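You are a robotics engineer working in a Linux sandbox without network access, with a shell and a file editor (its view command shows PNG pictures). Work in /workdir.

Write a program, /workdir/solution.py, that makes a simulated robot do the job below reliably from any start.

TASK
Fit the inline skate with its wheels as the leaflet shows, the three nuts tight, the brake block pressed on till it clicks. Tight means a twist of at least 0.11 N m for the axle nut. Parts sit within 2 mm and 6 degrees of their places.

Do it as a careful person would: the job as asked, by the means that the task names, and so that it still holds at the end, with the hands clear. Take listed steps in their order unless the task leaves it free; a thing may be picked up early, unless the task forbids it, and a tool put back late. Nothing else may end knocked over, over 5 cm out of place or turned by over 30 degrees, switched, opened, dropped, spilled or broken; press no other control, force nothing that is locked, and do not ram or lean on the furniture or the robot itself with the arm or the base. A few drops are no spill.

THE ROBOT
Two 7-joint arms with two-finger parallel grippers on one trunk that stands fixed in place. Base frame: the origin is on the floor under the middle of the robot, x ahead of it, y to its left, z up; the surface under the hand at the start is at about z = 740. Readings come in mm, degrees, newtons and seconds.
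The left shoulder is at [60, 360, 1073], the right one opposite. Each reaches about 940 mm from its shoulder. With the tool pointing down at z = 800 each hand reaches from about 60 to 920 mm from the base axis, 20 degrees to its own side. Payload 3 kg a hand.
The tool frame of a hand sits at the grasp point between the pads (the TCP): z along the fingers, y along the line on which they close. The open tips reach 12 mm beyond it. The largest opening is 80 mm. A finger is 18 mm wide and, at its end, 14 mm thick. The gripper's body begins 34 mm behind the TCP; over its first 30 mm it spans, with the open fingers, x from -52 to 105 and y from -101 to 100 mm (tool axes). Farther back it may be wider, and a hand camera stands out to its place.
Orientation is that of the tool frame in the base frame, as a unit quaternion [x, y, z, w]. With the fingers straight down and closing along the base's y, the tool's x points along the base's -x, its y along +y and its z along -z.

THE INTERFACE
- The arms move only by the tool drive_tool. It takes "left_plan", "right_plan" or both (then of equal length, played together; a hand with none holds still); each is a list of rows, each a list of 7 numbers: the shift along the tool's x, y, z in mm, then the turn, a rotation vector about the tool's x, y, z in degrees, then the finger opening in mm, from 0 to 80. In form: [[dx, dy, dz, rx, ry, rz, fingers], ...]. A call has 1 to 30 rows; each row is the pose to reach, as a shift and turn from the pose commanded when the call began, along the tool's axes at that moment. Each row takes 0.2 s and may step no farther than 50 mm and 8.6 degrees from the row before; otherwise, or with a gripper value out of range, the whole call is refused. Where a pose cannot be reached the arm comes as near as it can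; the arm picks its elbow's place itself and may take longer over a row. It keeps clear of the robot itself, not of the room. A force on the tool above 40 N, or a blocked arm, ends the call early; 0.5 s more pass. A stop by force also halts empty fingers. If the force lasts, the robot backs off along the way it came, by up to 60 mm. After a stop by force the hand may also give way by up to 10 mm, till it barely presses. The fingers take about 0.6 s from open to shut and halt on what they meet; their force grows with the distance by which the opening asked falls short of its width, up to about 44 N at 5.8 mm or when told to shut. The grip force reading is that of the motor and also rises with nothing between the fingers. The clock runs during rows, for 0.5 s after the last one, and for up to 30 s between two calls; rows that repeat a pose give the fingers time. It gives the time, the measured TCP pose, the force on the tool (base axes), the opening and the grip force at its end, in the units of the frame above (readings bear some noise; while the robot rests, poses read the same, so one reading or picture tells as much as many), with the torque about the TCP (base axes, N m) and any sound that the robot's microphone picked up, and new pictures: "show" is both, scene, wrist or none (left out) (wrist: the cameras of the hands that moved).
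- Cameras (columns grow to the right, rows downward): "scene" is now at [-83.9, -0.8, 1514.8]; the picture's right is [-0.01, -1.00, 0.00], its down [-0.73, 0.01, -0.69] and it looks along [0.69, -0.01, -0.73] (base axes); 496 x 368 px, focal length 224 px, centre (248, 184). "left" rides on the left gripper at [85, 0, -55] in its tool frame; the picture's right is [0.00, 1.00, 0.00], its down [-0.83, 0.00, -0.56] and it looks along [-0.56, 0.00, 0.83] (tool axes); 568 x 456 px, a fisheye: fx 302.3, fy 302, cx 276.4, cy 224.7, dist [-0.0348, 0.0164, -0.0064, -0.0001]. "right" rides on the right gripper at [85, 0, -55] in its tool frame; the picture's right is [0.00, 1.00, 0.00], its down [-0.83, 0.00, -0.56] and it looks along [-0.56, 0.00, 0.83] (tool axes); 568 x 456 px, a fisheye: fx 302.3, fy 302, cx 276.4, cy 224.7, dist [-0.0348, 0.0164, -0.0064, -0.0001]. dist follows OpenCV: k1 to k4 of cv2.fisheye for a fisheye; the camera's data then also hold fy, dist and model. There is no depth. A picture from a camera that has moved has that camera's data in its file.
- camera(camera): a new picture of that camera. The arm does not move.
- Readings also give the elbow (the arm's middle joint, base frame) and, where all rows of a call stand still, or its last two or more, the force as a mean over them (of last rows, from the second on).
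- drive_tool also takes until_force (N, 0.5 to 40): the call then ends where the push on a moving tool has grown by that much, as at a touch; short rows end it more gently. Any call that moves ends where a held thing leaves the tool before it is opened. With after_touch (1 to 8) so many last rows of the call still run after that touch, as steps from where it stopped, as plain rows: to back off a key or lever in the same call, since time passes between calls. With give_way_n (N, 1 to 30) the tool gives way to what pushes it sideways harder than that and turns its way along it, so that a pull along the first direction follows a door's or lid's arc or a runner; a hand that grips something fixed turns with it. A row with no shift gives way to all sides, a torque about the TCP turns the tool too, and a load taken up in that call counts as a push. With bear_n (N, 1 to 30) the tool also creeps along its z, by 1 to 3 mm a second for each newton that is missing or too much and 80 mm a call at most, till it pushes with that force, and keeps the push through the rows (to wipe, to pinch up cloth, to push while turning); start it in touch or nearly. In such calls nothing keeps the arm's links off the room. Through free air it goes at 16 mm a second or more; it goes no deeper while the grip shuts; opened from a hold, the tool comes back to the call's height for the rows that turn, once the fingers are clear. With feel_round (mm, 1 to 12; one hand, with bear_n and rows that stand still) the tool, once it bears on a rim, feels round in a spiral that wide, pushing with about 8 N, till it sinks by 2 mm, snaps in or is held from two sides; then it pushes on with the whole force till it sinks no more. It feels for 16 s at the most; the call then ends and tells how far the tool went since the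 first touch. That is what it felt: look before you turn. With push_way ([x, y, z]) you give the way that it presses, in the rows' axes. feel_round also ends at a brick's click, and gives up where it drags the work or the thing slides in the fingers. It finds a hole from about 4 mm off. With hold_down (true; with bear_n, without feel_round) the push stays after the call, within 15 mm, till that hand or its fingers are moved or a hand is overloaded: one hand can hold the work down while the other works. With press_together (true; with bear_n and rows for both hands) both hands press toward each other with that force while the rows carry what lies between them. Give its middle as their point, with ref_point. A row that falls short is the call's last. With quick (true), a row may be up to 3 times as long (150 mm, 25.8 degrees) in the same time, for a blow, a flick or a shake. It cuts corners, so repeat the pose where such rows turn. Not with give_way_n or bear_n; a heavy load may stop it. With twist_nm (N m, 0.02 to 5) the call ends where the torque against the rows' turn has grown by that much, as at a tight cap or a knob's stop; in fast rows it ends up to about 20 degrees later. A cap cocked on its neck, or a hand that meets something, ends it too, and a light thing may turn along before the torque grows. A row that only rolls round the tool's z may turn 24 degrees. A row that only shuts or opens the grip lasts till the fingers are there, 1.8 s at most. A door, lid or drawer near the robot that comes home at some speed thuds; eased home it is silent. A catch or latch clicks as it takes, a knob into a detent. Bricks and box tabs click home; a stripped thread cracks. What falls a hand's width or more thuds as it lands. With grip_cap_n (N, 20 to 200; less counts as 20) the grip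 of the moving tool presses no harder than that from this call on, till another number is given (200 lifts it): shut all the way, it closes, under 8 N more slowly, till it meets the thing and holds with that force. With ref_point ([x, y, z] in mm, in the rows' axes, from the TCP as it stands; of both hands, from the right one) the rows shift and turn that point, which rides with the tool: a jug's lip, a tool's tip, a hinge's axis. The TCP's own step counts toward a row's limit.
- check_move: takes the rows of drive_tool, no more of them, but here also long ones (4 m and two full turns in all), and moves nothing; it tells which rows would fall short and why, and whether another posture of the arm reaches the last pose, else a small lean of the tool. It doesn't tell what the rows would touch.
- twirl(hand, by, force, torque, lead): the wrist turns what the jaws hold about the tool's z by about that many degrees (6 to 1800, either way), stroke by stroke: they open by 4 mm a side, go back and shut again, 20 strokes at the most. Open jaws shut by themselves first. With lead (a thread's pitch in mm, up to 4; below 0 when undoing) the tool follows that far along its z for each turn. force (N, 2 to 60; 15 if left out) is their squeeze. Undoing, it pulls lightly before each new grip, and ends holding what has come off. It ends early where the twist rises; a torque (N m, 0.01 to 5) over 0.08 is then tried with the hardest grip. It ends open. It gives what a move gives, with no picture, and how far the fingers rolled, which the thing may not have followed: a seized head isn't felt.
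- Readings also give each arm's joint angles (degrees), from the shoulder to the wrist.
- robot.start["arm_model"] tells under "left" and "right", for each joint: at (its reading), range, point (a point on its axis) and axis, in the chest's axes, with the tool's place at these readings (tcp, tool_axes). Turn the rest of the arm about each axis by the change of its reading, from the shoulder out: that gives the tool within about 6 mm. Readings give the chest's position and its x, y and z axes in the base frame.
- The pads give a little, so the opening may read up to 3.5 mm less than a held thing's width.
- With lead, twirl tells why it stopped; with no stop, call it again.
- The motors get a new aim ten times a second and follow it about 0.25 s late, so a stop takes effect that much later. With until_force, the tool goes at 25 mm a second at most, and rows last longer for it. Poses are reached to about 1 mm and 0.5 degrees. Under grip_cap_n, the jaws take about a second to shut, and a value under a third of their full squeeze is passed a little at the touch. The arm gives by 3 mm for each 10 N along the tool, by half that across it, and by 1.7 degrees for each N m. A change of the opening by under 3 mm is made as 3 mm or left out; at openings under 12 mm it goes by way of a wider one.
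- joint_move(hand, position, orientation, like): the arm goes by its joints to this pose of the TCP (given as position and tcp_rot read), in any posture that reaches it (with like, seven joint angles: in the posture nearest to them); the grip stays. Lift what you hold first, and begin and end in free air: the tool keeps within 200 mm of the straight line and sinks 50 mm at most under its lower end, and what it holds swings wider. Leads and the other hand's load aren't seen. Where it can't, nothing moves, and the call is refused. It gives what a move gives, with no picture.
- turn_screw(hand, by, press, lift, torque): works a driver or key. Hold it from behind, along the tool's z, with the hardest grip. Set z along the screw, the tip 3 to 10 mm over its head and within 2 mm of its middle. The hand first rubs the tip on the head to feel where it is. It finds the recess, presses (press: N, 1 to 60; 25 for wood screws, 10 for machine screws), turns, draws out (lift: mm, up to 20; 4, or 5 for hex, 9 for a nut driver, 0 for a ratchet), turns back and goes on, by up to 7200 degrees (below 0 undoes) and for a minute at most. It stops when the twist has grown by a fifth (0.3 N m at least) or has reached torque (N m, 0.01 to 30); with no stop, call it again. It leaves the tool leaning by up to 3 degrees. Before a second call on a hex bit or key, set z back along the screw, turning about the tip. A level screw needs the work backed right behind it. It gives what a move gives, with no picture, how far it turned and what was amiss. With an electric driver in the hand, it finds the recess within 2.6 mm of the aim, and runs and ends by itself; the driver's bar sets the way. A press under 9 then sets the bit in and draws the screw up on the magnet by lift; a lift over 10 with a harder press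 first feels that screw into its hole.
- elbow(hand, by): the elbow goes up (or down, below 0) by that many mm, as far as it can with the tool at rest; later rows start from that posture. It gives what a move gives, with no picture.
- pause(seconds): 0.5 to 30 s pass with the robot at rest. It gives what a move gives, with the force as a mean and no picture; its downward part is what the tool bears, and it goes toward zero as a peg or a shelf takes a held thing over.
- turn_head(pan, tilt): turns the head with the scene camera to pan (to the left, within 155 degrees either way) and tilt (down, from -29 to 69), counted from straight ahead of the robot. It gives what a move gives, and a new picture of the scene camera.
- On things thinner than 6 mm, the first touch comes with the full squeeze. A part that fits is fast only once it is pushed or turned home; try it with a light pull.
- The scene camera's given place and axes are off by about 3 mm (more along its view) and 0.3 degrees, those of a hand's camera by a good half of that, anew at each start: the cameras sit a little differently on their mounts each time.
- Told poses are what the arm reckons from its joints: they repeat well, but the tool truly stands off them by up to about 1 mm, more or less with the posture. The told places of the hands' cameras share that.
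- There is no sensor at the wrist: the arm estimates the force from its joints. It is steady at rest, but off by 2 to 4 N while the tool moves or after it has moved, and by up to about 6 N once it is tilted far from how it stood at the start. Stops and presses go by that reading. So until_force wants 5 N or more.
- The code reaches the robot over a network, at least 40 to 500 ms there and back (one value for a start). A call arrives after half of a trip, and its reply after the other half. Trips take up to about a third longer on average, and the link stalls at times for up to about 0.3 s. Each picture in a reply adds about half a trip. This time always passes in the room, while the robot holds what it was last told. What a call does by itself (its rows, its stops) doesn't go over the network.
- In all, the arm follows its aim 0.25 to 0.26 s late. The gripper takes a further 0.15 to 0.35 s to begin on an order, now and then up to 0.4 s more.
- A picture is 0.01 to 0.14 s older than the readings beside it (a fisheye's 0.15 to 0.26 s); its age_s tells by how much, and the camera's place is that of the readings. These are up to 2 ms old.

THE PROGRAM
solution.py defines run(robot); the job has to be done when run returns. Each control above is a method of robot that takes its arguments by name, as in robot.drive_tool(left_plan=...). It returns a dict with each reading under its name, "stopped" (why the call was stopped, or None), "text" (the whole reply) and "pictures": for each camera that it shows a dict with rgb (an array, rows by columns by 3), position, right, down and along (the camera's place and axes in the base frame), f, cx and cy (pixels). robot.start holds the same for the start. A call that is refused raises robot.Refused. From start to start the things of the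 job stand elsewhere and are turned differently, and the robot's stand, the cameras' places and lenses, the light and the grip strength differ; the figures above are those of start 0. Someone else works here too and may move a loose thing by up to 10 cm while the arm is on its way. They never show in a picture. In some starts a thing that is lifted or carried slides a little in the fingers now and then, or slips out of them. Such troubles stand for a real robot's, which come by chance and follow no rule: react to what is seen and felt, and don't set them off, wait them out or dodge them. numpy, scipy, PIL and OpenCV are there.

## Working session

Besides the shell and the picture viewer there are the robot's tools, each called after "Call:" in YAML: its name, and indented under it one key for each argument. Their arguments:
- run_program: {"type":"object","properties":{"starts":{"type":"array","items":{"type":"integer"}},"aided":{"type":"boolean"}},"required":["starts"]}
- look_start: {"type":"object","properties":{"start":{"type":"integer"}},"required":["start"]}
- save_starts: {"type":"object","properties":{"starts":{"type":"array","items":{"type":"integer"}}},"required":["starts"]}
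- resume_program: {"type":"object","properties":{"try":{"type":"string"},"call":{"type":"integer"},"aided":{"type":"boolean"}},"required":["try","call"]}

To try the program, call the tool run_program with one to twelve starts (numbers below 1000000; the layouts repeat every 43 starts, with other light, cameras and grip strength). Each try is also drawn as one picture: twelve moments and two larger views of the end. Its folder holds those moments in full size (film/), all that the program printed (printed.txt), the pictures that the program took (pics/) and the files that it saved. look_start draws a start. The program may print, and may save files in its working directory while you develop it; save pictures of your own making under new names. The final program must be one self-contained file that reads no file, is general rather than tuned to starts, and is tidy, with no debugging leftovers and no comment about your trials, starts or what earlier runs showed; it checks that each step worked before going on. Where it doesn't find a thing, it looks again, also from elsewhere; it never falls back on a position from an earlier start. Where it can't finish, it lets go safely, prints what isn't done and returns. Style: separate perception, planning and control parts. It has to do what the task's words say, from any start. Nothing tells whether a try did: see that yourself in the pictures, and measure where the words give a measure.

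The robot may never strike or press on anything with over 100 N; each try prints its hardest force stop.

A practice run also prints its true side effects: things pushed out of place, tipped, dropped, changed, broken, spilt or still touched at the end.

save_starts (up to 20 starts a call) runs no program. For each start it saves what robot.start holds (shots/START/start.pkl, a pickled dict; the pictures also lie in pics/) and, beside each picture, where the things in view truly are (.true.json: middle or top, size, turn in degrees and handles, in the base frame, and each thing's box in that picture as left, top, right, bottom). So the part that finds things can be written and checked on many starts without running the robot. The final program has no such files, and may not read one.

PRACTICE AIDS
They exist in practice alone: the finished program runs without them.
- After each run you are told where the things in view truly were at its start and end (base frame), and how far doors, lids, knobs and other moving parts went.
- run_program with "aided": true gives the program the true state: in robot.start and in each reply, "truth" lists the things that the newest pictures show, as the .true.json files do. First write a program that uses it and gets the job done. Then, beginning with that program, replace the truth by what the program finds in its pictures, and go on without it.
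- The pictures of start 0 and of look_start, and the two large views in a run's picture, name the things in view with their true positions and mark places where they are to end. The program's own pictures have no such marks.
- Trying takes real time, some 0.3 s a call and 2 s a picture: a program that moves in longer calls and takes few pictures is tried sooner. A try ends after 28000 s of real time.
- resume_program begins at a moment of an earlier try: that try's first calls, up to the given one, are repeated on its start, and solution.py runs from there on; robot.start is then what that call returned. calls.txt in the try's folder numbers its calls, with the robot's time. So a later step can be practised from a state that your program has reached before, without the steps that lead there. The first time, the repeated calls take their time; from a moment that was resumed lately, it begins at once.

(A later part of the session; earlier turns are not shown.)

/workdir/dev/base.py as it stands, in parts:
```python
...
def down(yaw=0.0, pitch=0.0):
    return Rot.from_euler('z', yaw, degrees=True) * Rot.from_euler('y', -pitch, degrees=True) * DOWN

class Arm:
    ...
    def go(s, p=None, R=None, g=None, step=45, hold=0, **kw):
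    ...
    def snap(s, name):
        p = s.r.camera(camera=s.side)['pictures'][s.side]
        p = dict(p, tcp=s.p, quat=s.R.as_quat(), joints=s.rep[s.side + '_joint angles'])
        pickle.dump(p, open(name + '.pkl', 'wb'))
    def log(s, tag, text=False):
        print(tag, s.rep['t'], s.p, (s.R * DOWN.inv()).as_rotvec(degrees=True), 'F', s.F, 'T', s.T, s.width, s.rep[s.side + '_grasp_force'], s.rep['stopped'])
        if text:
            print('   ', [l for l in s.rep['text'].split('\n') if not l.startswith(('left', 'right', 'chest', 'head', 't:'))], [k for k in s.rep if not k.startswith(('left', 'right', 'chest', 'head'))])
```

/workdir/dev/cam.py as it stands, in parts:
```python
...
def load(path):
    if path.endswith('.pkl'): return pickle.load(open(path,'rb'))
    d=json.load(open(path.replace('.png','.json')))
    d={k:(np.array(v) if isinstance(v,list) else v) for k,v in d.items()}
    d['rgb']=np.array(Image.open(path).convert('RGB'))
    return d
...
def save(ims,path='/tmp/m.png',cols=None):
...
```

```bash
cd /workdir; cat $(ls -d runs/*/ | tail -1)printed.txt
```

```text
start 54.4 [595.5   0.  830.7] [-0.34  0.23 -0.34] F [ 0.4 -0.6  1.5] T [ 0.   -0.02 -0.04] 20.7 44.4 None
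at 55.4 [595.4  -0.1 829.7] [0.11 0.23 0.11] F [0.6 0.2 1.6] T [-0.1  -0.02 -0.04] 20.7 44.1 None
touch 56.8 [595.7  -0.4 822.4] [0.11 0.23 0.11] F [1.8 0.7 1. ] T [-0.16 -0.04 -0.01] 20.7 43.9 stopped in row 3 (left hand): the force on the tool changed by as much as was asked; the commanded pose now lies on the row's line, as far along as the tool got
    ["stopped in row 3 (left hand): the force on the tool changed by as much as was asked; the commanded pose now lies on the row's line, as far along as the tool got"] ['stopped', 'text', 't', 'stopped in row 3 (left hand)', 'truth', 'pictures']
feel 66.9 [596.2  -0.1 820.3] [ 0.34  0.34 -0.46] F [1.  0.8 2. ] T [-0.1   0.05 -0.1 ] 20.7 43.9 stopped in row 3 (left hand): it sank and bears again, or is held from two sides; the commanded pose is now the measured one
    ['the left tool went since the first touch: [0.3, 0.2, -1.7]', 'stopped in row 3 (left hand): it sank and bears again, or is held from two sides; the commanded pose is now the measured one'] ['stopped', 'text', 't', 'the left tool went since the first touch', 'stopped in row 3 (left hand)', 'truth', 'pictures']
up 67.9 [596.7  -0.3 828.4] [ 0.34  0.23 -0.57] F [ 2.5  0.9 -3. ] T [-0.11 -0.03 -0.25] 20.7 44.2 None
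at 68.9 [595.1  -0.1 828.6] [-0.11 -0.11 -0.57] F [ 3.8  1.5 -2. ] T [-0.09  0.05 -0.18] 20.7 44.2 None
touch 70.3 [594.1  -0.6 823.1] [-0.23 -0.23 -0.57] F [4.1 0.9 1.1] T [-0.23  0.07 -0.07] 20.7 43.5 stopped in row 3 (left hand): the force on the tool changed by as much as was asked; the commanded pose now lies on the row's line, as far along as the tool got
    ["stopped in row 3 (left hand): the force on the tool changed by as much as was asked; the commanded pose now lies on the row's line, as far along as the tool got"] ['stopped', 'text', 't', 'stopped in row 3 (left hand)', 'truth', 'pictures']
feel 78.7 [596.4   0.3 819.8] [-0.11  0.34 -0.34] F [2.  0.6 0.4] T [-0.25  0.08 -0.01] 20.7 44.1 stopped in row 3 (left hand): it sank and bears again, or is held from two sides; the commanded pose is now the measured one
    ['the left tool went since the first touch: [2.2, 0.9, -3.2]', 'stopped in row 3 (left hand): it sank and bears again, or is held from two sides; the commanded pose is now the measured one'] ['stopped', 'text', 't', 'the left tool went since the first touch', 'stopped in row 3 (left hand)', 'truth', 'pictures']
up 79.9 [597.    0.6 828.9] [ 0.    0.46 -0.34] F [ 3.8  0.8 -2.7] T [-0.04  0.08 -0.16] 20.7 44.2 None
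at 81.0 [594.8  -1.2 829.3] [-0.11  0.11  0.  ] F [ 2.9 -1.4 -1.2] T [ 0.01  0.16 -0.07] 20.7 44.1 None
touch 82.4 [594.6  -0.6 822.6] [-0.11  0.11  0.  ] F [ 2.  -0.8  1.1] T [-0.03  0.08  0.04] 20.7 44.0 stopped in row 3 (left hand): the force on the tool changed by as much as was asked; the commanded pose now lies on the row's line, as far along as the tool got
    ["stopped in row 3 (left hand): the force on the tool changed by as much as was asked; the commanded pose now lies on the row's line, as far along as the tool got"] ['stopped', 'text', 't', 'stopped in row 3 (left hand)', 'truth', 'pictures']
feel 92.5 [594.6   0.8 819.6] [-0.34 -0.57  0.11] F [ 1.7 -1.2  1.6] T [0.01 0.06 0.04] 20.7 44.0 stopped in row 3 (left hand): it sank and bears again, or is held from two sides; the commanded pose is now the measured one
    ['the left tool went since the first touch: [-0.2, 1.2, -3.2]', 'stopped in row 3 (left hand): it sank and bears again, or is held from two sides; the commanded pose is now the measured one'] ['stopped', 'text', 't', 'the left tool went since the first touch', 'stopped in row 3 (left hand)', 'truth', 'pictures']
up 93.8 [595.3   0.4 829.1] [-0.34 -0.57  0.11] F [ 3.1  0.  -2.2] T [-0.08  0.06 -0.11] 20.7 44.8 None
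at 94.8 [595.5  -0.1 829.4] [-0.34 -0.11  0.23] F [ 2.5  1.4 -1.9] T [-0.1   0.04 -0.11] 20.7 43.9 None
touch 96.0 [594.8  -0.5 826.9] [-0.23 -0.11  0.  ] F [ 0.3 -0.1  0.4] T [-0.08 -0.08 -0.12] 20.7 43.7 stopped in row 3 (left hand): the force on the tool changed by as much as was asked; the commanded pose now lies on the row's line, as far along as the tool got
    ["stopped in row 3 (left hand): the force on the tool changed by as much as was asked; the commanded pose now lies on the row's line, as far along as the tool got"] ['stopped', 'text', 't', 'stopped in row 3 (left hand)', 'truth', 'pictures']
feel 104.0 [596.   -0.1 819. ] [0.23 0.23 0.  ] F [ 0.  -0.1  2. ] T [-0.08  0.01  0.02] 20.7 44.2 stopped in row 3 (left hand): it sank and bears again, or is held from two sides; the commanded pose is now the measured one
    ['the left tool went since the first touch: [0.8, 0.5, -3.2]', 'stopped in row 3 (left hand): it sank and bears again, or is held from two sides; the commanded pose is now the measured one'] ['stopped', 'text', 't', 'the left tool went since the first touch', 'stopped in row 3 (left hand)', 'truth', 'pictures']
up 105.2 [596.5   0.5 828.7] [0.34 0.23 0.  ] F [ 3.3 -0.1 -3.8] T [ 0.04  0.06 -0.09] 20.7 44.4 None
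at 106.3 [596.5   0.5 828.7] [0.34 0.23 0.  ] F [ 3.3 -0.1 -3.6] T [ 0.03  0.07 -0.09] 20.7 44.4 None
touch 107.7 [595.4  -0.6 821.8] [0.23 0.23 0.  ] F [2.6 0.  0. ] T [-0.07  0.08  0.02] 20.7 44.1 stopped in row 3 (left hand): the force on the tool changed by as much as was asked; the commanded pose now lies on the row's line, as far along as the tool got
    ["stopped in row 3 (left hand): the force on the tool changed by as much as was asked; the commanded pose now lies on the row's line, as far along as the tool got"] ['stopped', 'text', 't', 'stopped in row 3 (left hand)', 'truth', 'pictures']
feel 116.8 [594.1   0.5 818.7] [-0.34 -0.23 -0.34] F [ 1.9 -0.3  2.3] T [-0.06  0.17 -0.07] 20.7 43.8 stopped in row 3 (left hand): it sank and bears again, or is held from two sides; the commanded pose is now the measured one
    ['the left tool went since the first touch: [-1.2, 1.0, -3.2]', 'stopped in row 3 (left hand): it sank and bears again, or is held from two sides; the commanded pose is now the measured one'] ['stopped', 'text', 't', 'the left tool went since the first touch', 'stopped in row 3 (left hand)', 'truth', 'pictures']
up 118.0 [594.6   0.2 829.9] [-0.34 -0.23 -0.34] F [ 4.4  0.3 -2.9] T [-0.03  0.11 -0.19] 20.7 44.0 None
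at 119.2 [595.2  -0.9 826.4] [0.   0.23 0.11] F [-2.6  1.3  2.3] T [-0.11  0.1  -0.05] 20.7 44.2 None
feel 127.2 [593.6   0.3 818.9] [-0.11 -0.57 -1.26] F [ 0.7 -0.4  1.6] T [ 0.   -0.01 -0.11] 20.7 43.6 stopped in row 3 (left hand): it sank and bears again, or is held from two sides; the commanded pose is now the measured one
    ['the left tool went since the first touch: [-1.7, 0.8, -0.1]', 'stopped in row 3 (left hand): it sank and bears again, or is held from two sides; the commanded pose is now the measured one'] ['stopped', 'text', 't', 'the left tool went since the first touch', 'stopped in row 3 (left hand)', 'truth', 'pictures']
open 129.0 [593.6   0.3 818.8] [-0.11 -0.57 -1.26] F [ 1.2 -0.4  1. ] T [ 0.    0.   -0.11] 31.8 0.0 None
```

```bash
cd /workdir/dev; cat >> cam.py <<'EOF'
def zoom(path,s=3,b=(140,410,250,440)):
    return cv2.resize(load(path)['rgb'][b[2]:b[3],b[0]:b[1]][::-1,::-1],None,fx=s,fy=s,interpolation=cv2.INTER_CUBIC)
def gam(im,g=0.6): return (255*(im/255.)**g).astype(np.uint8)
EOF
python3 -c "
from cam import *
d='../runs/008_start0/'
save([gam(zoom(d+n+'.pkl',5,(220,335,y,y+130))) for n,y in [('a',260),('b',260),('c',170)]]+[gam(zoom('../runs/006_start0/'+n+'.pkl',5,(220,335,y,y+130))) for n,y in [('on',260),('rel',260),('after',170)]],cols=3)
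"
```

```text
(no output)
```

View /tmp/m.png

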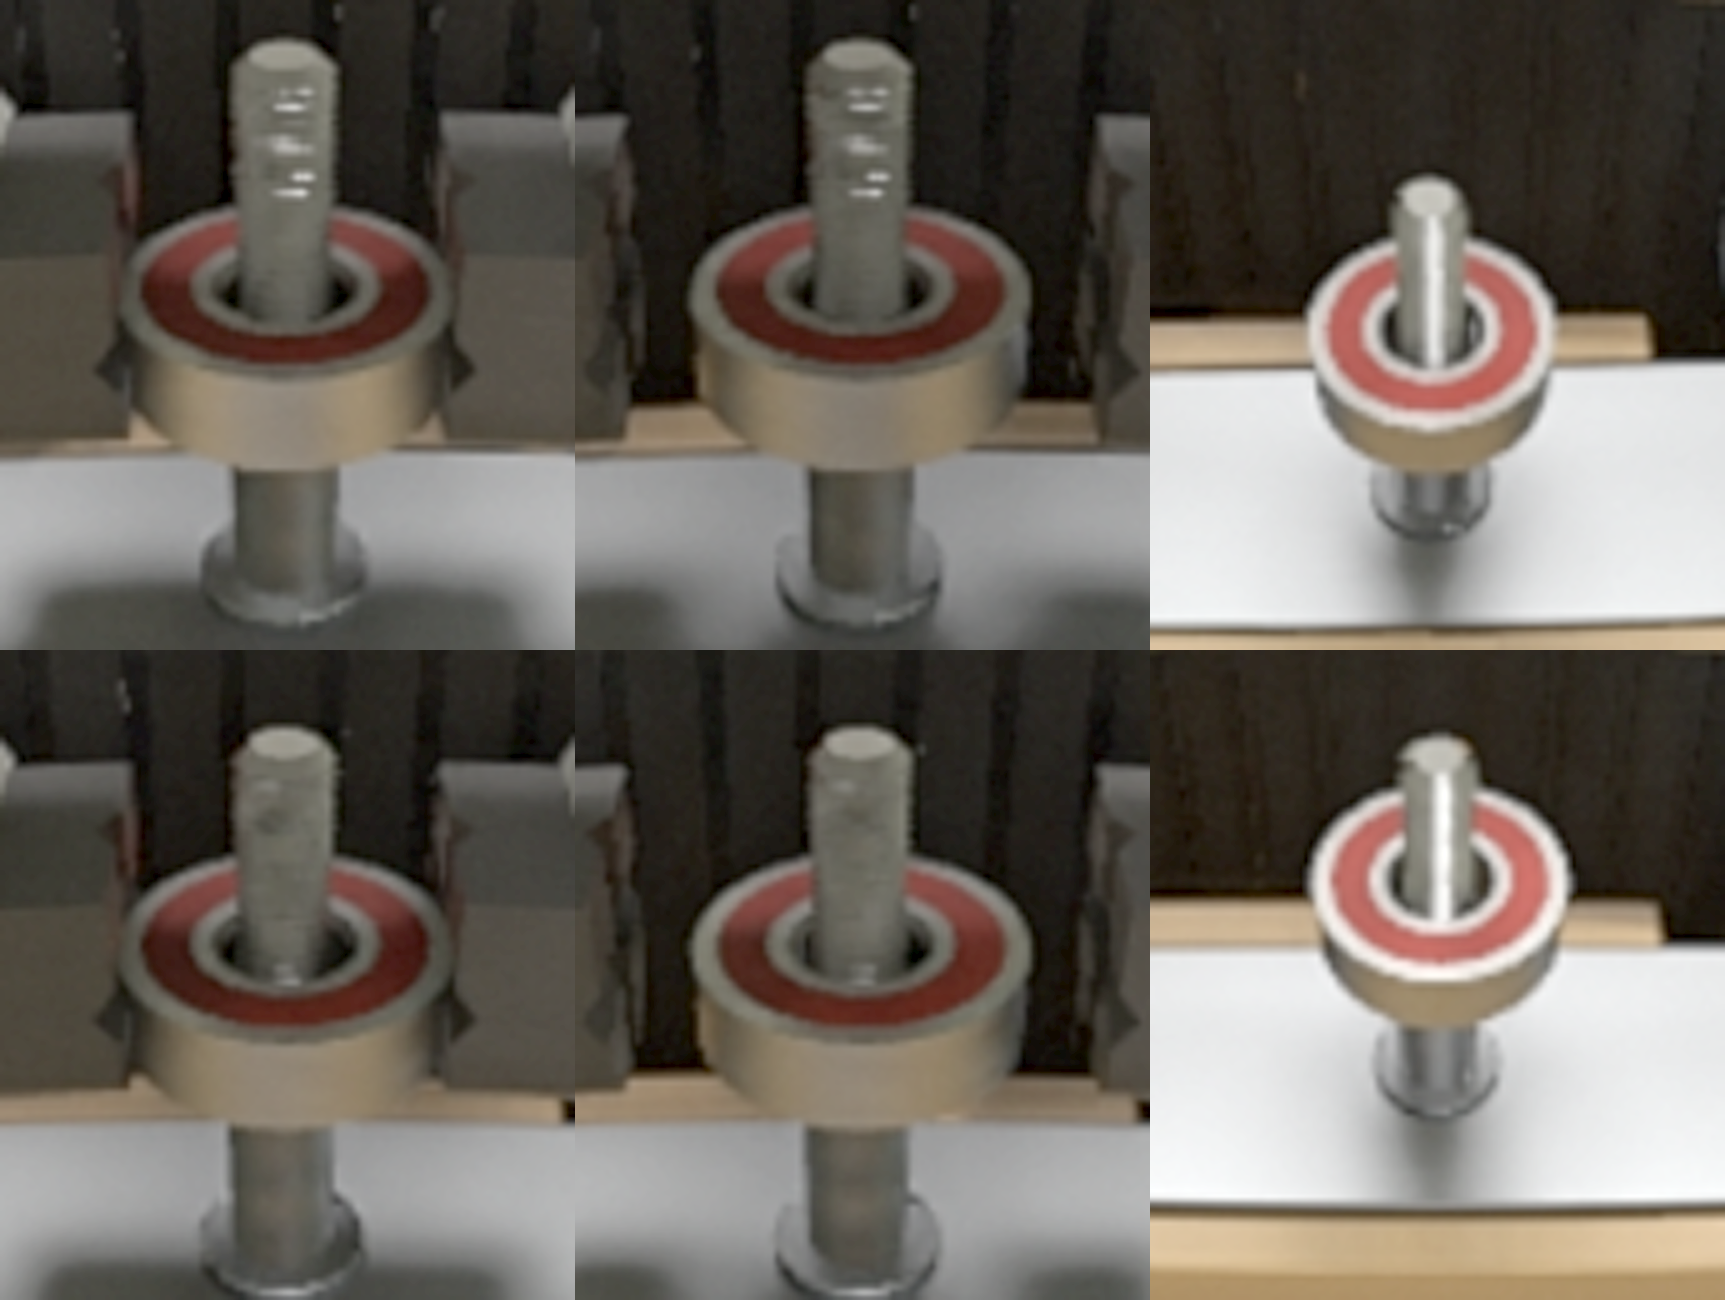

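```bash
cd /workdir; cat dev/base.py > solution.py; cat >> solution.py <<'EOF'

def run(robot):
    L = Arm(robot, 'left')
    L.log('start')
    for z in np.arange(826, 808, -1.5):
        L.go([595, 0, z], down(), hold=1); L.log(f'cmd {z}')
        L.cp = np.array([595, 0, z]); L.cR = down()
        if L.F[2] > 32: break
    L.snap('a')
    for z in np.arange(z + 3, 835, 3):
        L.go([595, 0, z], down(), hold=1); L.log(f'cmd {z}')
        L.cp = np.array([595, 0, z]); L.cR = down()
    L.snap('b')
    L.go(g=32, hold=2); L.log('open')
    L.go([595, 0, 870]); L.snap('c')
EOF
```

```text
(no output)
```

Call:
resume_program:
  try: "runs/006_start0"
  call: 56

```text
start 0: the program ran to its end; ended at 78 s after 25 calls; force stops 0; side effects: none; picture: runs/009_start0/film.png
truly, at the start (base frame, mm): wheel bearing middle [495.0, 225.0, 763.0], turned -90.0 degrees; wheel bearing middle [555.0, 225.0, 763.0], turned -90.0 degrees; bearing spacer middle [615.0, 225.0, 765.0], turned -90.0 degrees; skate wheel middle [726.0, -209.0, 764.0], turned 179.0 degrees; axle washer middle [675.0, 225.0, 765.0], turned -90.0 degrees; wheel bearing middle [495.0, 290.0, 763.0], turned -90.0 degrees; wheel bearing middle [555.0, 290.0, 763.0], turned -90.0 degrees; bearing spacer middle [615.0, 290.0, 765.0], turned -90.0 degrees; skate wheel middle [725.0, -290.0, 764.0], turned -90.0 degrees; axle washer middle [675.0, 290.0, 765.0], turned -90.0 degrees; wheel bearing middle [495.0, 355.0, 763.0], turned -90.0 degrees; wheel bearing middle [555.0, 355.0, 763.0], turned -90.0 degrees; bearing spacer middle [615.0, 355.0, 765.0], turned -90.0 degrees; skate wheel middle [610.0, -358.0, 764.0], turned -125.0 degrees; axle washer middle [675.0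, 355.0, 765.0], turned -90.0 degrees; frame plate middle [495.0, 10.0, 764.0], turned -90.0 degrees
truly, at the end (base frame, mm): wheel bearing middle [590.0, 5.0, 816.0], turned -89.0 degrees; wheel bearing middle [555.0, 225.0, 763.0], turned -90.0 degrees; bearing spacer middle [615.0, 225.0, 765.0], turned -90.0 degrees; skate wheel middle [726.0, -209.0, 764.0], turned 179.0 degrees; axle washer middle [675.0, 225.0, 765.0], turned -90.0 degrees; wheel bearing middle [555.0, 290.0, 763.0], turned -90.0 degrees; bearing spacer middle [615.0, 290.0, 765.0], turned -90.0 degrees; skate wheel middle [724.0, -290.0, 764.0], turned -90.0 degrees; axle washer middle [675.0, 290.0, 765.0], turned -90.0 degrees; wheel bearing middle [555.0, 355.0, 763.0], turned -90.0 degrees; bearing spacer middle [615.0, 355.0, 765.0], turned -90.0 degrees; skate wheel middle [610.0, -358.0, 764.0], turned -125.0 degrees; axle washer middle [675.0, 355.0, 765.0], turned -90.0 degrees; frame plate middle [494.0, 10.0, 764.0], turned -90.0 degrees; axle nut middle [469.0, -311.0, 760.0], turned -97.0 degrees; axle nut middle [623.0, -286.0, 760.0], turned 18.0 degrees
start 54.4 [595.5   0.  830.7] [-0.34  0.23 -0.34] F [ 0.4 -0.6  1.5] T [ 0.   -0.02 -0.04] 20.7 44.4 None
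cmd 826.0 55.4 [594.6  -0.2 826.4] [0.11 0.23 0.11] F [1.2 0.2 1.8] T [-0.1   0.    0.02] 20.7 44.1 None
cmd 824.5 56.5 [594.4  -0.1 824.1] [0.11 0.23 0.23] F [0.5 0.5 1.6] T [-0.11 -0.05  0.02] 20.7 43.9 None
cmd 823.0 57.5 [594.7   0.1 823.3] [0.11 0.23 0.23] F [1.1 0.3 2.4] T [-0.1  -0.08  0.  ] 20.7 43.5 None
cmd 821.5 58.5 [595.4  -0.2 823.2] [0.11 0.23 0.23] F [1.5 0.4 4.9] T [-0.08 -0.07  0.01] 20.7 44.1 None
cmd 820.0 59.6 [595.4  -0.2 823.2] [0.11 0.11 0.23] F [1.1 1.6 8.4] T [-0.06 -0.07  0.  ] 20.7 44.0 None
cmd 818.5 60.6 [595.3  -0.2 823.1] [ 0.   -0.11  0.23] F [1.  1.6 9.7] T [-0.07 -0.07  0.02] 20.7 43.7 None
cmd 817.0 61.7 [595.3  -0.4 821.5] [ 0.   -0.11  0.23] F [ 1.   1.4 10. ] T [-0.12 -0.14  0.06] 20.7 43.8 None
cmd 815.5 62.8 [595.3  -0.5 821.4] [ 0.   -0.11  0.23] F [-0.9  3.1 13.8] T [-0.11 -0.12  0.04] 20.7 43.6 None
cmd 814.0 63.9 [595.3  -0.5 821.4] [ 0.   -0.11  0.23] F [-1.9  3.5 15.8] T [-0.1  -0.13  0.05] 20.7 43.9 None
cmd 812.5 64.9 [595.3  -0.7 820.4] [-0.11 -0.23  0.23] F [-1.9  2.3 18.1] T [-0.1  -0.13  0.05] 20.7 44.3 None
cmd 811.0 65.9 [595.6  -0.5 819.4] [-0.11 -0.23  0.23] F [-2.1  2.8 18.8] T [-0.05 -0.1   0.05] 20.7 43.8 None
cmd 809.5 66.9 [595.7  -0.5 819.2] [-0.11 -0.23  0.23] F [-3.3  3.1 20.9] T [-0.04 -0.1   0.06] 20.7 44.4 None
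cmd 812.5 68.1 [595.7  -0.5 819.2] [-0.11 -0.23  0.23] F [-1.2  1.6 14.9] T [-0.06 -0.14  0.07] 20.7 44.5 None
cmd 815.5 69.2 [595.8  -0.5 819.2] [-0.11 -0.11  0.23] F [ 1.3 -0.1  9. ] T [-0.1  -0.15  0.06] 20.7 43.8 None
cmd 818.5 70.2 [595.5  -0.2 819.3] [0.   0.   0.11] F [ 3.  -1.5  3.4] T [-0.06 -0.16  0.01] 20.7 44.2 None
cmd 821.5 71.2 [595.2  -0.1 819.3] [0.   0.11 0.23] F [ 5.  -1.6 -2.3] T [-0.07 -0.18  0.04] 20.7 43.5 None
cmd 824.5 72.2 [595.1   0.  819.4] [0.11 0.11 0.23] F [ 7.8 -3.4 -8.1] T [-0.07 -0.19  0.04] 20.7 44.2 None
cmd 827.5 73.3 [594.8   0.5 822.3] [0.11 0.23 0.23] F [ 7.1 -2.3 -8.5] T [-0.04 -0.07 -0.09] 20.7 43.6 None
cmd 830.5 74.3 [594.7  -0.1 828.9] [0.11 0.11 0.23] F [ 1.1  1.5 -2.6] T [-0.12 -0.08 -0.15] 20.7 43.4 None
cmd 833.5 75.4 [595.1  -0.  832. ] [0.11 0.11 0.11] F [ 2.1  0.5 -2.8] T [-0.17 -0.08 -0.17] 20.7 44.2 None
open 77.2 [595.1  -0.1 833.1] [0.11 0.11 0.11] F [1.  0.1 0.3] T [-0.14 -0.07 -0.15] 31.8 0.1 None
```

```bash
cd /workdir/dev; python3 -c "
from cam import *
d='../runs/009_start0/'
save([gam(zoom(d+n+'.pkl',1.5,(0,568,0,456))) for n,y in [('a',260),('b',260),('c',170)]]+[gam(zoom('../runs/006_start0/after.pkl',1.5,(0,568,0,456)))],cols=2)
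"
```

```text
(no output)
```

View /tmp/m.png

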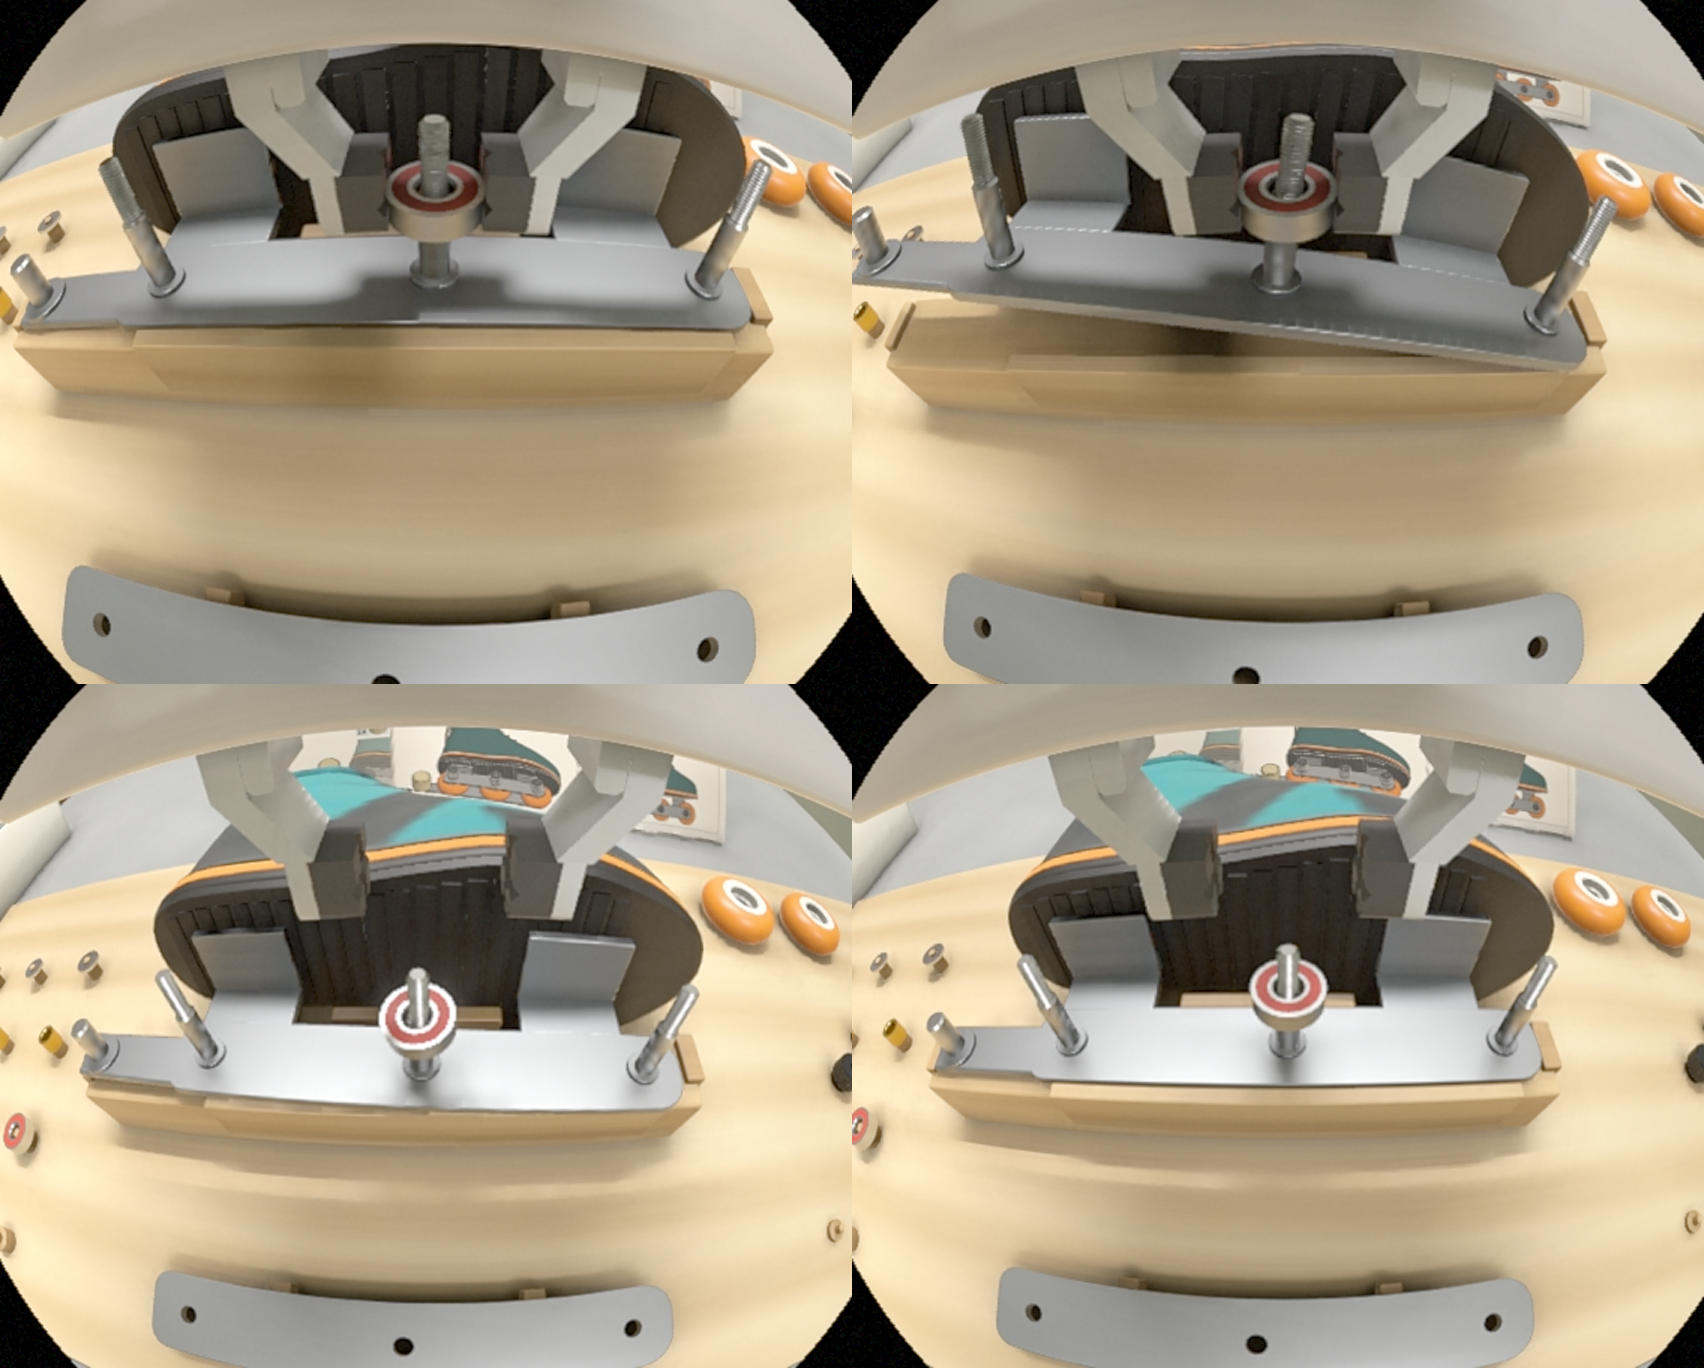

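```bash
cd /workdir; cat dev/base.py > solution.py; cat >> solution.py <<'EOF'

def run(robot):
    L = Arm(robot, 'left')
    L.log('start')
    xy = np.array([595., 0])
    for z in np.arange(826, 785, -1.5):
        L.go([*xy, z], down(), hold=1); L.log(f'cmd {xy} {z}')
        L.cp = np.array([*xy, z]); L.cR = down()
        if z < 821: xy += np.clip((L.F[:2] - [0.8, 0.2]) * 0.2, -0.7, 0.7)
        if L.F[2] > 34 or L.p[2] < 813: break
    L.snap('a')
    L.cp = np.array([*xy, z])
    L.go([595, 0, L.p[2]], hold=1); L.log('relax')
    L.go(g=32, hold=2); L.log('open')
    L.snap('b')
    L.go([595, 0, 870]); L.snap('c')
EOF
```

```text
(no output)
```

Call:
resume_program:
  try: "runs/006_start0"
  call: 56

```text
start 0: the program ran to its end; ended at 76 s after 23 calls; force stops 0; side effects: none; picture: runs/010_start0/film.png
truly, at the start (base frame, mm): wheel bearing middle [495.0, 225.0, 763.0], turned -90.0 degrees; wheel bearing middle [555.0, 225.0, 763.0], turned -90.0 degrees; bearing spacer middle [615.0, 225.0, 765.0], turned -90.0 degrees; skate wheel middle [726.0, -209.0, 764.0], turned 179.0 degrees; axle washer middle [675.0, 225.0, 765.0], turned -90.0 degrees; wheel bearing middle [495.0, 290.0, 763.0], turned -90.0 degrees; wheel bearing middle [555.0, 290.0, 763.0], turned -90.0 degrees; bearing spacer middle [615.0, 290.0, 765.0], turned -90.0 degrees; skate wheel middle [725.0, -290.0, 764.0], turned -90.0 degrees; axle washer middle [675.0, 290.0, 765.0], turned -90.0 degrees; wheel bearing middle [495.0, 355.0, 763.0], turned -90.0 degrees; wheel bearing middle [555.0, 355.0, 763.0], turned -90.0 degrees; bearing spacer middle [615.0, 355.0, 765.0], turned -90.0 degrees; skate wheel middle [610.0, -358.0, 764.0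], turned -125.0 degrees; axle washer middle [675.0, 355.0, 765.0], turned -90.0 degrees; frame plate middle [495.0, 10.0, 764.0], turned -90.0 degrees
truly, at the end (base frame, mm): wheel bearing middle [595.0, 0.0, 807.0], turned -90.0 degrees; wheel bearing middle [555.0, 225.0, 763.0], turned -90.0 degrees; bearing spacer middle [615.0, 225.0, 765.0], turned -90.0 degrees; skate wheel middle [726.0, -209.0, 764.0], turned 179.0 degrees; axle washer middle [675.0, 225.0, 765.0], turned -90.0 degrees; wheel bearing middle [555.0, 290.0, 763.0], turned -90.0 degrees; bearing spacer middle [615.0, 290.0, 765.0], turned -90.0 degrees; skate wheel middle [725.0, -290.0, 764.0], turned -90.0 degrees; axle washer middle [675.0, 290.0, 765.0], turned -90.0 degrees; wheel bearing middle [555.0, 355.0, 763.0], turned -90.0 degrees; bearing spacer middle [615.0, 355.0, 765.0], turned -90.0 degrees; skate wheel middle [610.0, -358.0, 764.0], turned -125.0 degrees; axle washer middle [675.0, 355.0, 765.0], turned -90.0 degrees; frame plate middle [495.0, 10.0, 764.0], turned -90.0 degrees; axle nut middle [469.0, -311.0, 760.0], turned -97.0 degrees; axle nut middle [623.0, -286.0, 760.0], turned 18.0 degrees
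start 54.4 [595.5   0.  830.7] [-0.34  0.23 -0.34] F [ 0.4 -0.6  1.5] T [ 0.   -0.02 -0.04] 20.7 44.4 None
cmd [595.   0.] 826.0 55.4 [594.6  -0.2 826.4] [0.11 0.23 0.11] F [1.2 0.2 1.8] T [-0.1   0.    0.02] 20.7 44.1 None
cmd [595.   0.] 824.5 56.5 [594.4  -0.1 824.1] [0.11 0.23 0.23] F [0.5 0.5 1.6] T [-0.11 -0.05  0.02] 20.7 43.9 None
cmd [595.   0.] 823.0 57.5 [594.7   0.1 823.3] [0.11 0.23 0.23] F [1.1 0.3 2.4] T [-0.1  -0.08  0.  ] 20.7 43.5 None
cmd [595.   0.] 821.5 58.5 [595.4  -0.2 823.2] [0.11 0.23 0.23] F [1.5 0.4 4.9] T [-0.08 -0.07  0.01] 20.7 44.1 None
cmd [595.   0.] 820.0 59.6 [595.4  -0.2 823.2] [0.11 0.11 0.23] F [1.1 1.6 8.4] T [-0.06 -0.07  0.  ] 20.7 44.0 None
cmd [595.06   0.28] 818.5 60.6 [595.3  -0.2 823.1] [ 0.   -0.11  0.23] F [1.  1.6 9.7] T [-0.07 -0.07  0.02] 20.7 43.7 None
cmd [595.1    0.56] 817.0 61.7 [595.6  -0.2 821.4] [0.   0.   0.11] F [-0.5  0.1  9.8] T [-0.11 -0.02 -0.01] 20.7 43.8 None
cmd [594.84   0.54] 815.5 62.8 [595.6  -0.2 821.4] [-0.11 -0.11  0.23] F [-0.1  0.7 13. ] T [-0.11 -0.02 -0.01] 20.7 43.6 None
cmd [594.66   0.64] 814.0 63.9 [595.6  -0.2 821.4] [-0.11 -0.23  0.23] F [-1.1  1.3 15. ] T [-0.1  -0.04 -0.01] 20.7 44.3 None
cmd [594.28   0.86] 812.5 64.9 [595.6  -0.3 821. ] [-0.23 -0.34  0.23] F [ 0.3  1.6 17.4] T [-0.09 -0.04 -0.01] 20.7 43.9 None
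cmd [594.18   1.14] 811.0 65.9 [595.5  -0.5 819.3] [-0.23 -0.34  0.23] F [ 0.4  1.5 17. ] T [-0.08 -0.02 -0.03] 20.7 44.2 None
cmd [594.1   1.4] 809.5 66.9 [595.5  -0.5 819.3] [-0.23 -0.34  0.23] F [-0.1  0.5 19.4] T [-0.06 -0.03 -0.02] 20.7 44.1 None
cmd [593.92   1.46] 808.0 68.0 [595.5  -0.5 818.9] [-0.23 -0.34  0.23] F [-1.2  1.3 20.9] T [-0.07 -0.05 -0.03] 20.7 43.4 None
cmd [593.52   1.68] 806.5 69.0 [595.6  -0.4 817.4] [-0.23 -0.46  0.23] F [ 2.2  0.6 20.6] T [-0.07  0.01 -0.01] 20.7 44.5 None
cmd [593.8    1.76] 805.0 70.0 [595.8  -0.5 815.6] [-0.23 -0.34  0.23] F [-0.1  1.  20.6] T [-0.09  0.02  0.  ] 20.7 44.0 None
cmd [593.62   1.92] 803.5 71.0 [595.6  -0.3 814.3] [-0.23 -0.46  0.11] F [ 2.5 -0.8 20.5] T [-0.15  0.03 -0.01] 20.7 43.8 None
cmd [593.96   1.72] 802.0 72.1 [595.7  -0.3 812.4] [-0.23 -0.34  0.23] F [ 0.3  1.9 21.2] T [-0.21  0.04  0.01] 20.7 43.4 None
relax 73.3 [595.5  -0.2 812.4] [0.   0.   0.23] F [3.9 1.3 2.9] T [-0.21 -0.01 -0.03] 20.7 44.4 None
open 74.9 [594.4  -0.1 812.6] [0.   0.   0.23] F [0.7 1.5 1.8] T [-0.2   0.01 -0.03] 31.8 0.0 None
```

```bash
cd /workdir; cat dev/base.py > solution.py; cat >> solution.py <<'EOF'

def run(robot):
    L, R = Arm(robot, 'left'), Arm(robot, 'right')
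    R.go([600, -330, 1000], down())
    L.go([595, 0, 900], down(), g=30)
    R.go([595, -230, 880], down(90, 40)); R.snap('hand1')
    R.go([595, -200, 900], down(90, 60)); R.snap('hand2')
    R.go([595, -300, 950], down(90, 0))
    R.go([595, -400, 1000], down(0, 0))
    for y in (0, -80, 80):
        L.go([595, y, 860], down(), g=24)
        L.go([595, y, 825], hold=1); L.log('at')
        L.go([595, y, 797], step=2, until_force=5); L.log(f'touch {y}')
        L.go(L.p - [0, 0, 3], hold=2); L.log('press')
        L.snap(f't{y}')
        L.go([595, y, 860])
    L.go([592, 138, 860], g=30)
    L.go([592, 138, 825], hold=1); L.log('at')
    L.go([592, 138, 797], step=2, until_force=5); L.log(f'touch stud')
    L.go([592, 138, 860])
EOF
```

```text
(no output)
```

Call:
run_program:
  starts: [0]
  aided: true

```text
start 0: the program ran to its end; ended at 48 s after 30 calls; force stops 0; side effects: none; picture: runs/011_start0/film.png
truly, at the start (base frame, mm): wheel bearing middle [495.0, 225.0, 763.0], turned -90.0 degrees; wheel bearing middle [555.0, 225.0, 763.0], turned -90.0 degrees; bearing spacer middle [615.0, 225.0, 765.0], turned -90.0 degrees; skate wheel middle [726.0, -209.0, 764.0], turned 179.0 degrees; axle washer middle [675.0, 225.0, 765.0], turned -90.0 degrees; wheel bearing middle [495.0, 290.0, 763.0], turned -90.0 degrees; wheel bearing middle [555.0, 290.0, 763.0], turned -90.0 degrees; bearing spacer middle [615.0, 290.0, 765.0], turned -90.0 degrees; skate wheel middle [725.0, -290.0, 764.0], turned -90.0 degrees; axle washer middle [675.0, 290.0, 765.0], turned -90.0 degrees; wheel bearing middle [495.0, 355.0, 763.0], turned -90.0 degrees; wheel bearing middle [555.0, 355.0, 763.0], turned -90.0 degrees; bearing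 spacer middle [615.0, 355.0, 765.0], turned -90.0 degrees; skate wheel middle [610.0, -358.0, 764.0], turned -125.0 degrees; axle washer middle [675.0, 355.0, 765.0], turned -90.0 degrees; frame plate middle [495.0, 10.0, 764.0], turned -90.0 degrees
truly, at the end (base frame, mm): wheel bearing middle [495.0, 225.0, 763.0], turned -90.0 degrees; wheel bearing middle [555.0, 225.0, 763.0], turned -90.0 degrees; bearing spacer middle [615.0, 225.0, 765.0], turned -90.0 degrees; skate wheel middle [726.0, -209.0, 764.0], turned 179.0 degrees; axle washer middle [675.0, 225.0, 765.0], turned -90.0 degrees; wheel bearing middle [555.0, 290.0, 763.0], turned -90.0 degrees; bearing spacer middle [615.0, 290.0, 765.0], turned -90.0 degrees; skate wheel middle [725.0, -290.0, 764.0], turned -90.0 degrees; axle washer middle [675.0, 290.0, 765.0], turned -90.0 degrees; bearing spacer middle [615.0, 355.0, 765.0], turned -90.0 degrees; skate wheel middle [610.0, -358.0, 764.0], turned -125.0 degrees; axle washer middle [675.0, 355.0, 765.0], turned -90.0 degrees; frame plate middle [495.0, 10.0, 764.0], turned -90.0 degrees; axle nut middle [469.0, -311.0, 760.0], turned -97.0 degrees; axle nut middle [623.0, -286.0, 760.0], turned 18.0 degrees; axle nut middle [595.0, -243.0, 760.0], turned 64.0 degrees
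at 18.0 [595.2   0.1 824.9] [ 0.   -0.11  0.11] F [ 0.8 -0.2  0.5] T [-0.05 -0.02  0.03] 23.7 0.0 None
touch 0 21.6 [595.5  -0.5 801. ] [0. 0. 0.] F [1.1 0.1 2. ] T [0.03 0.06 0.03] 23.7 0.1 stopped in row 14 (left hand): the force on the tool changed by as much as was asked; the commanded pose now lies on the row's line, as far along as the tool got
press 22.8 [595.3  -0.2 800.7] [ 0.   -0.11  0.11] F [-0.7  2.   7.5] T [0.   0.14 0.07] 23.7 0.1 None
at 26.1 [594.8 -80.1 825.1] [ 0.   -0.11  0.  ] F [0.  1.2 3. ] T [-0.22 -0.11 -0.19] 23.7 0.1 None
touch -80 29.8 [595.1 -79.8 800.6] [ 0.   -0.11  0.11] F [0.8 0.5 2.4] T [-0.08  0.13  0.01] 23.7 0.1 stopped in row 14 (left hand): the force on the tool changed by as much as was asked; the commanded pose now lies on the row's line, as far along as the tool got
press 31.0 [595.3 -80.1 800.6] [ 0.   -0.11  0.  ] F [-0.7  1.6  7.3] T [-0.06  0.15  0.03] 24.1 0.9 None
at 34.6 [595.   80.3 825.2] [0.   0.23 0.11] F [ 0.8 -0.8  2.2] T [-0.01 -0.08 -0.04] 23.7 0.1 None
touch 80 38.2 [596.   79.7 800.8] [0.   0.34 0.11] F [1.3 1.6 1.4] T [-0.33  0.13  0.09] 23.7 0.1 stopped in row 14 (left hand): the force on the tool changed by as much as was asked; the commanded pose now lies on the row's line, as far along as the tool got
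press 39.4 [596.1  79.5 800.6] [0.   0.23 0.11] F [0.1 2.1 7.2] T [-0.23  0.24  0.05] 23.7 0.1 None
at 43.1 [591.8 137.8 825. ] [0.   0.23 0.11] F [ 1.2 -0.5  1.8] T [ 0.08  0.01 -0.06] 30.0 0.0 None
touch stud 46.6 [592.2 137.6 800.6] [0.   0.23 0.11] F [2.5 0.3 3.1] T [-0.09  0.1   0.18] 30.0 0.0 stopped in row 14 (left hand): the force on the tool changed by as much as was asked; the commanded pose now lies on the row's line, as far along as the tool got
```

```bash
cd /workdir/dev; python3 -c "
from cam import *
import glob
d=sorted(glob.glob('../runs/*/'))[-1]
save([gam(zoom(d+n+'.pkl',1.5,(0,568,0,456)),0.8) for n in ['hand1','hand2','t0','t-80']],cols=2)
"
```

```text
(no output)
```

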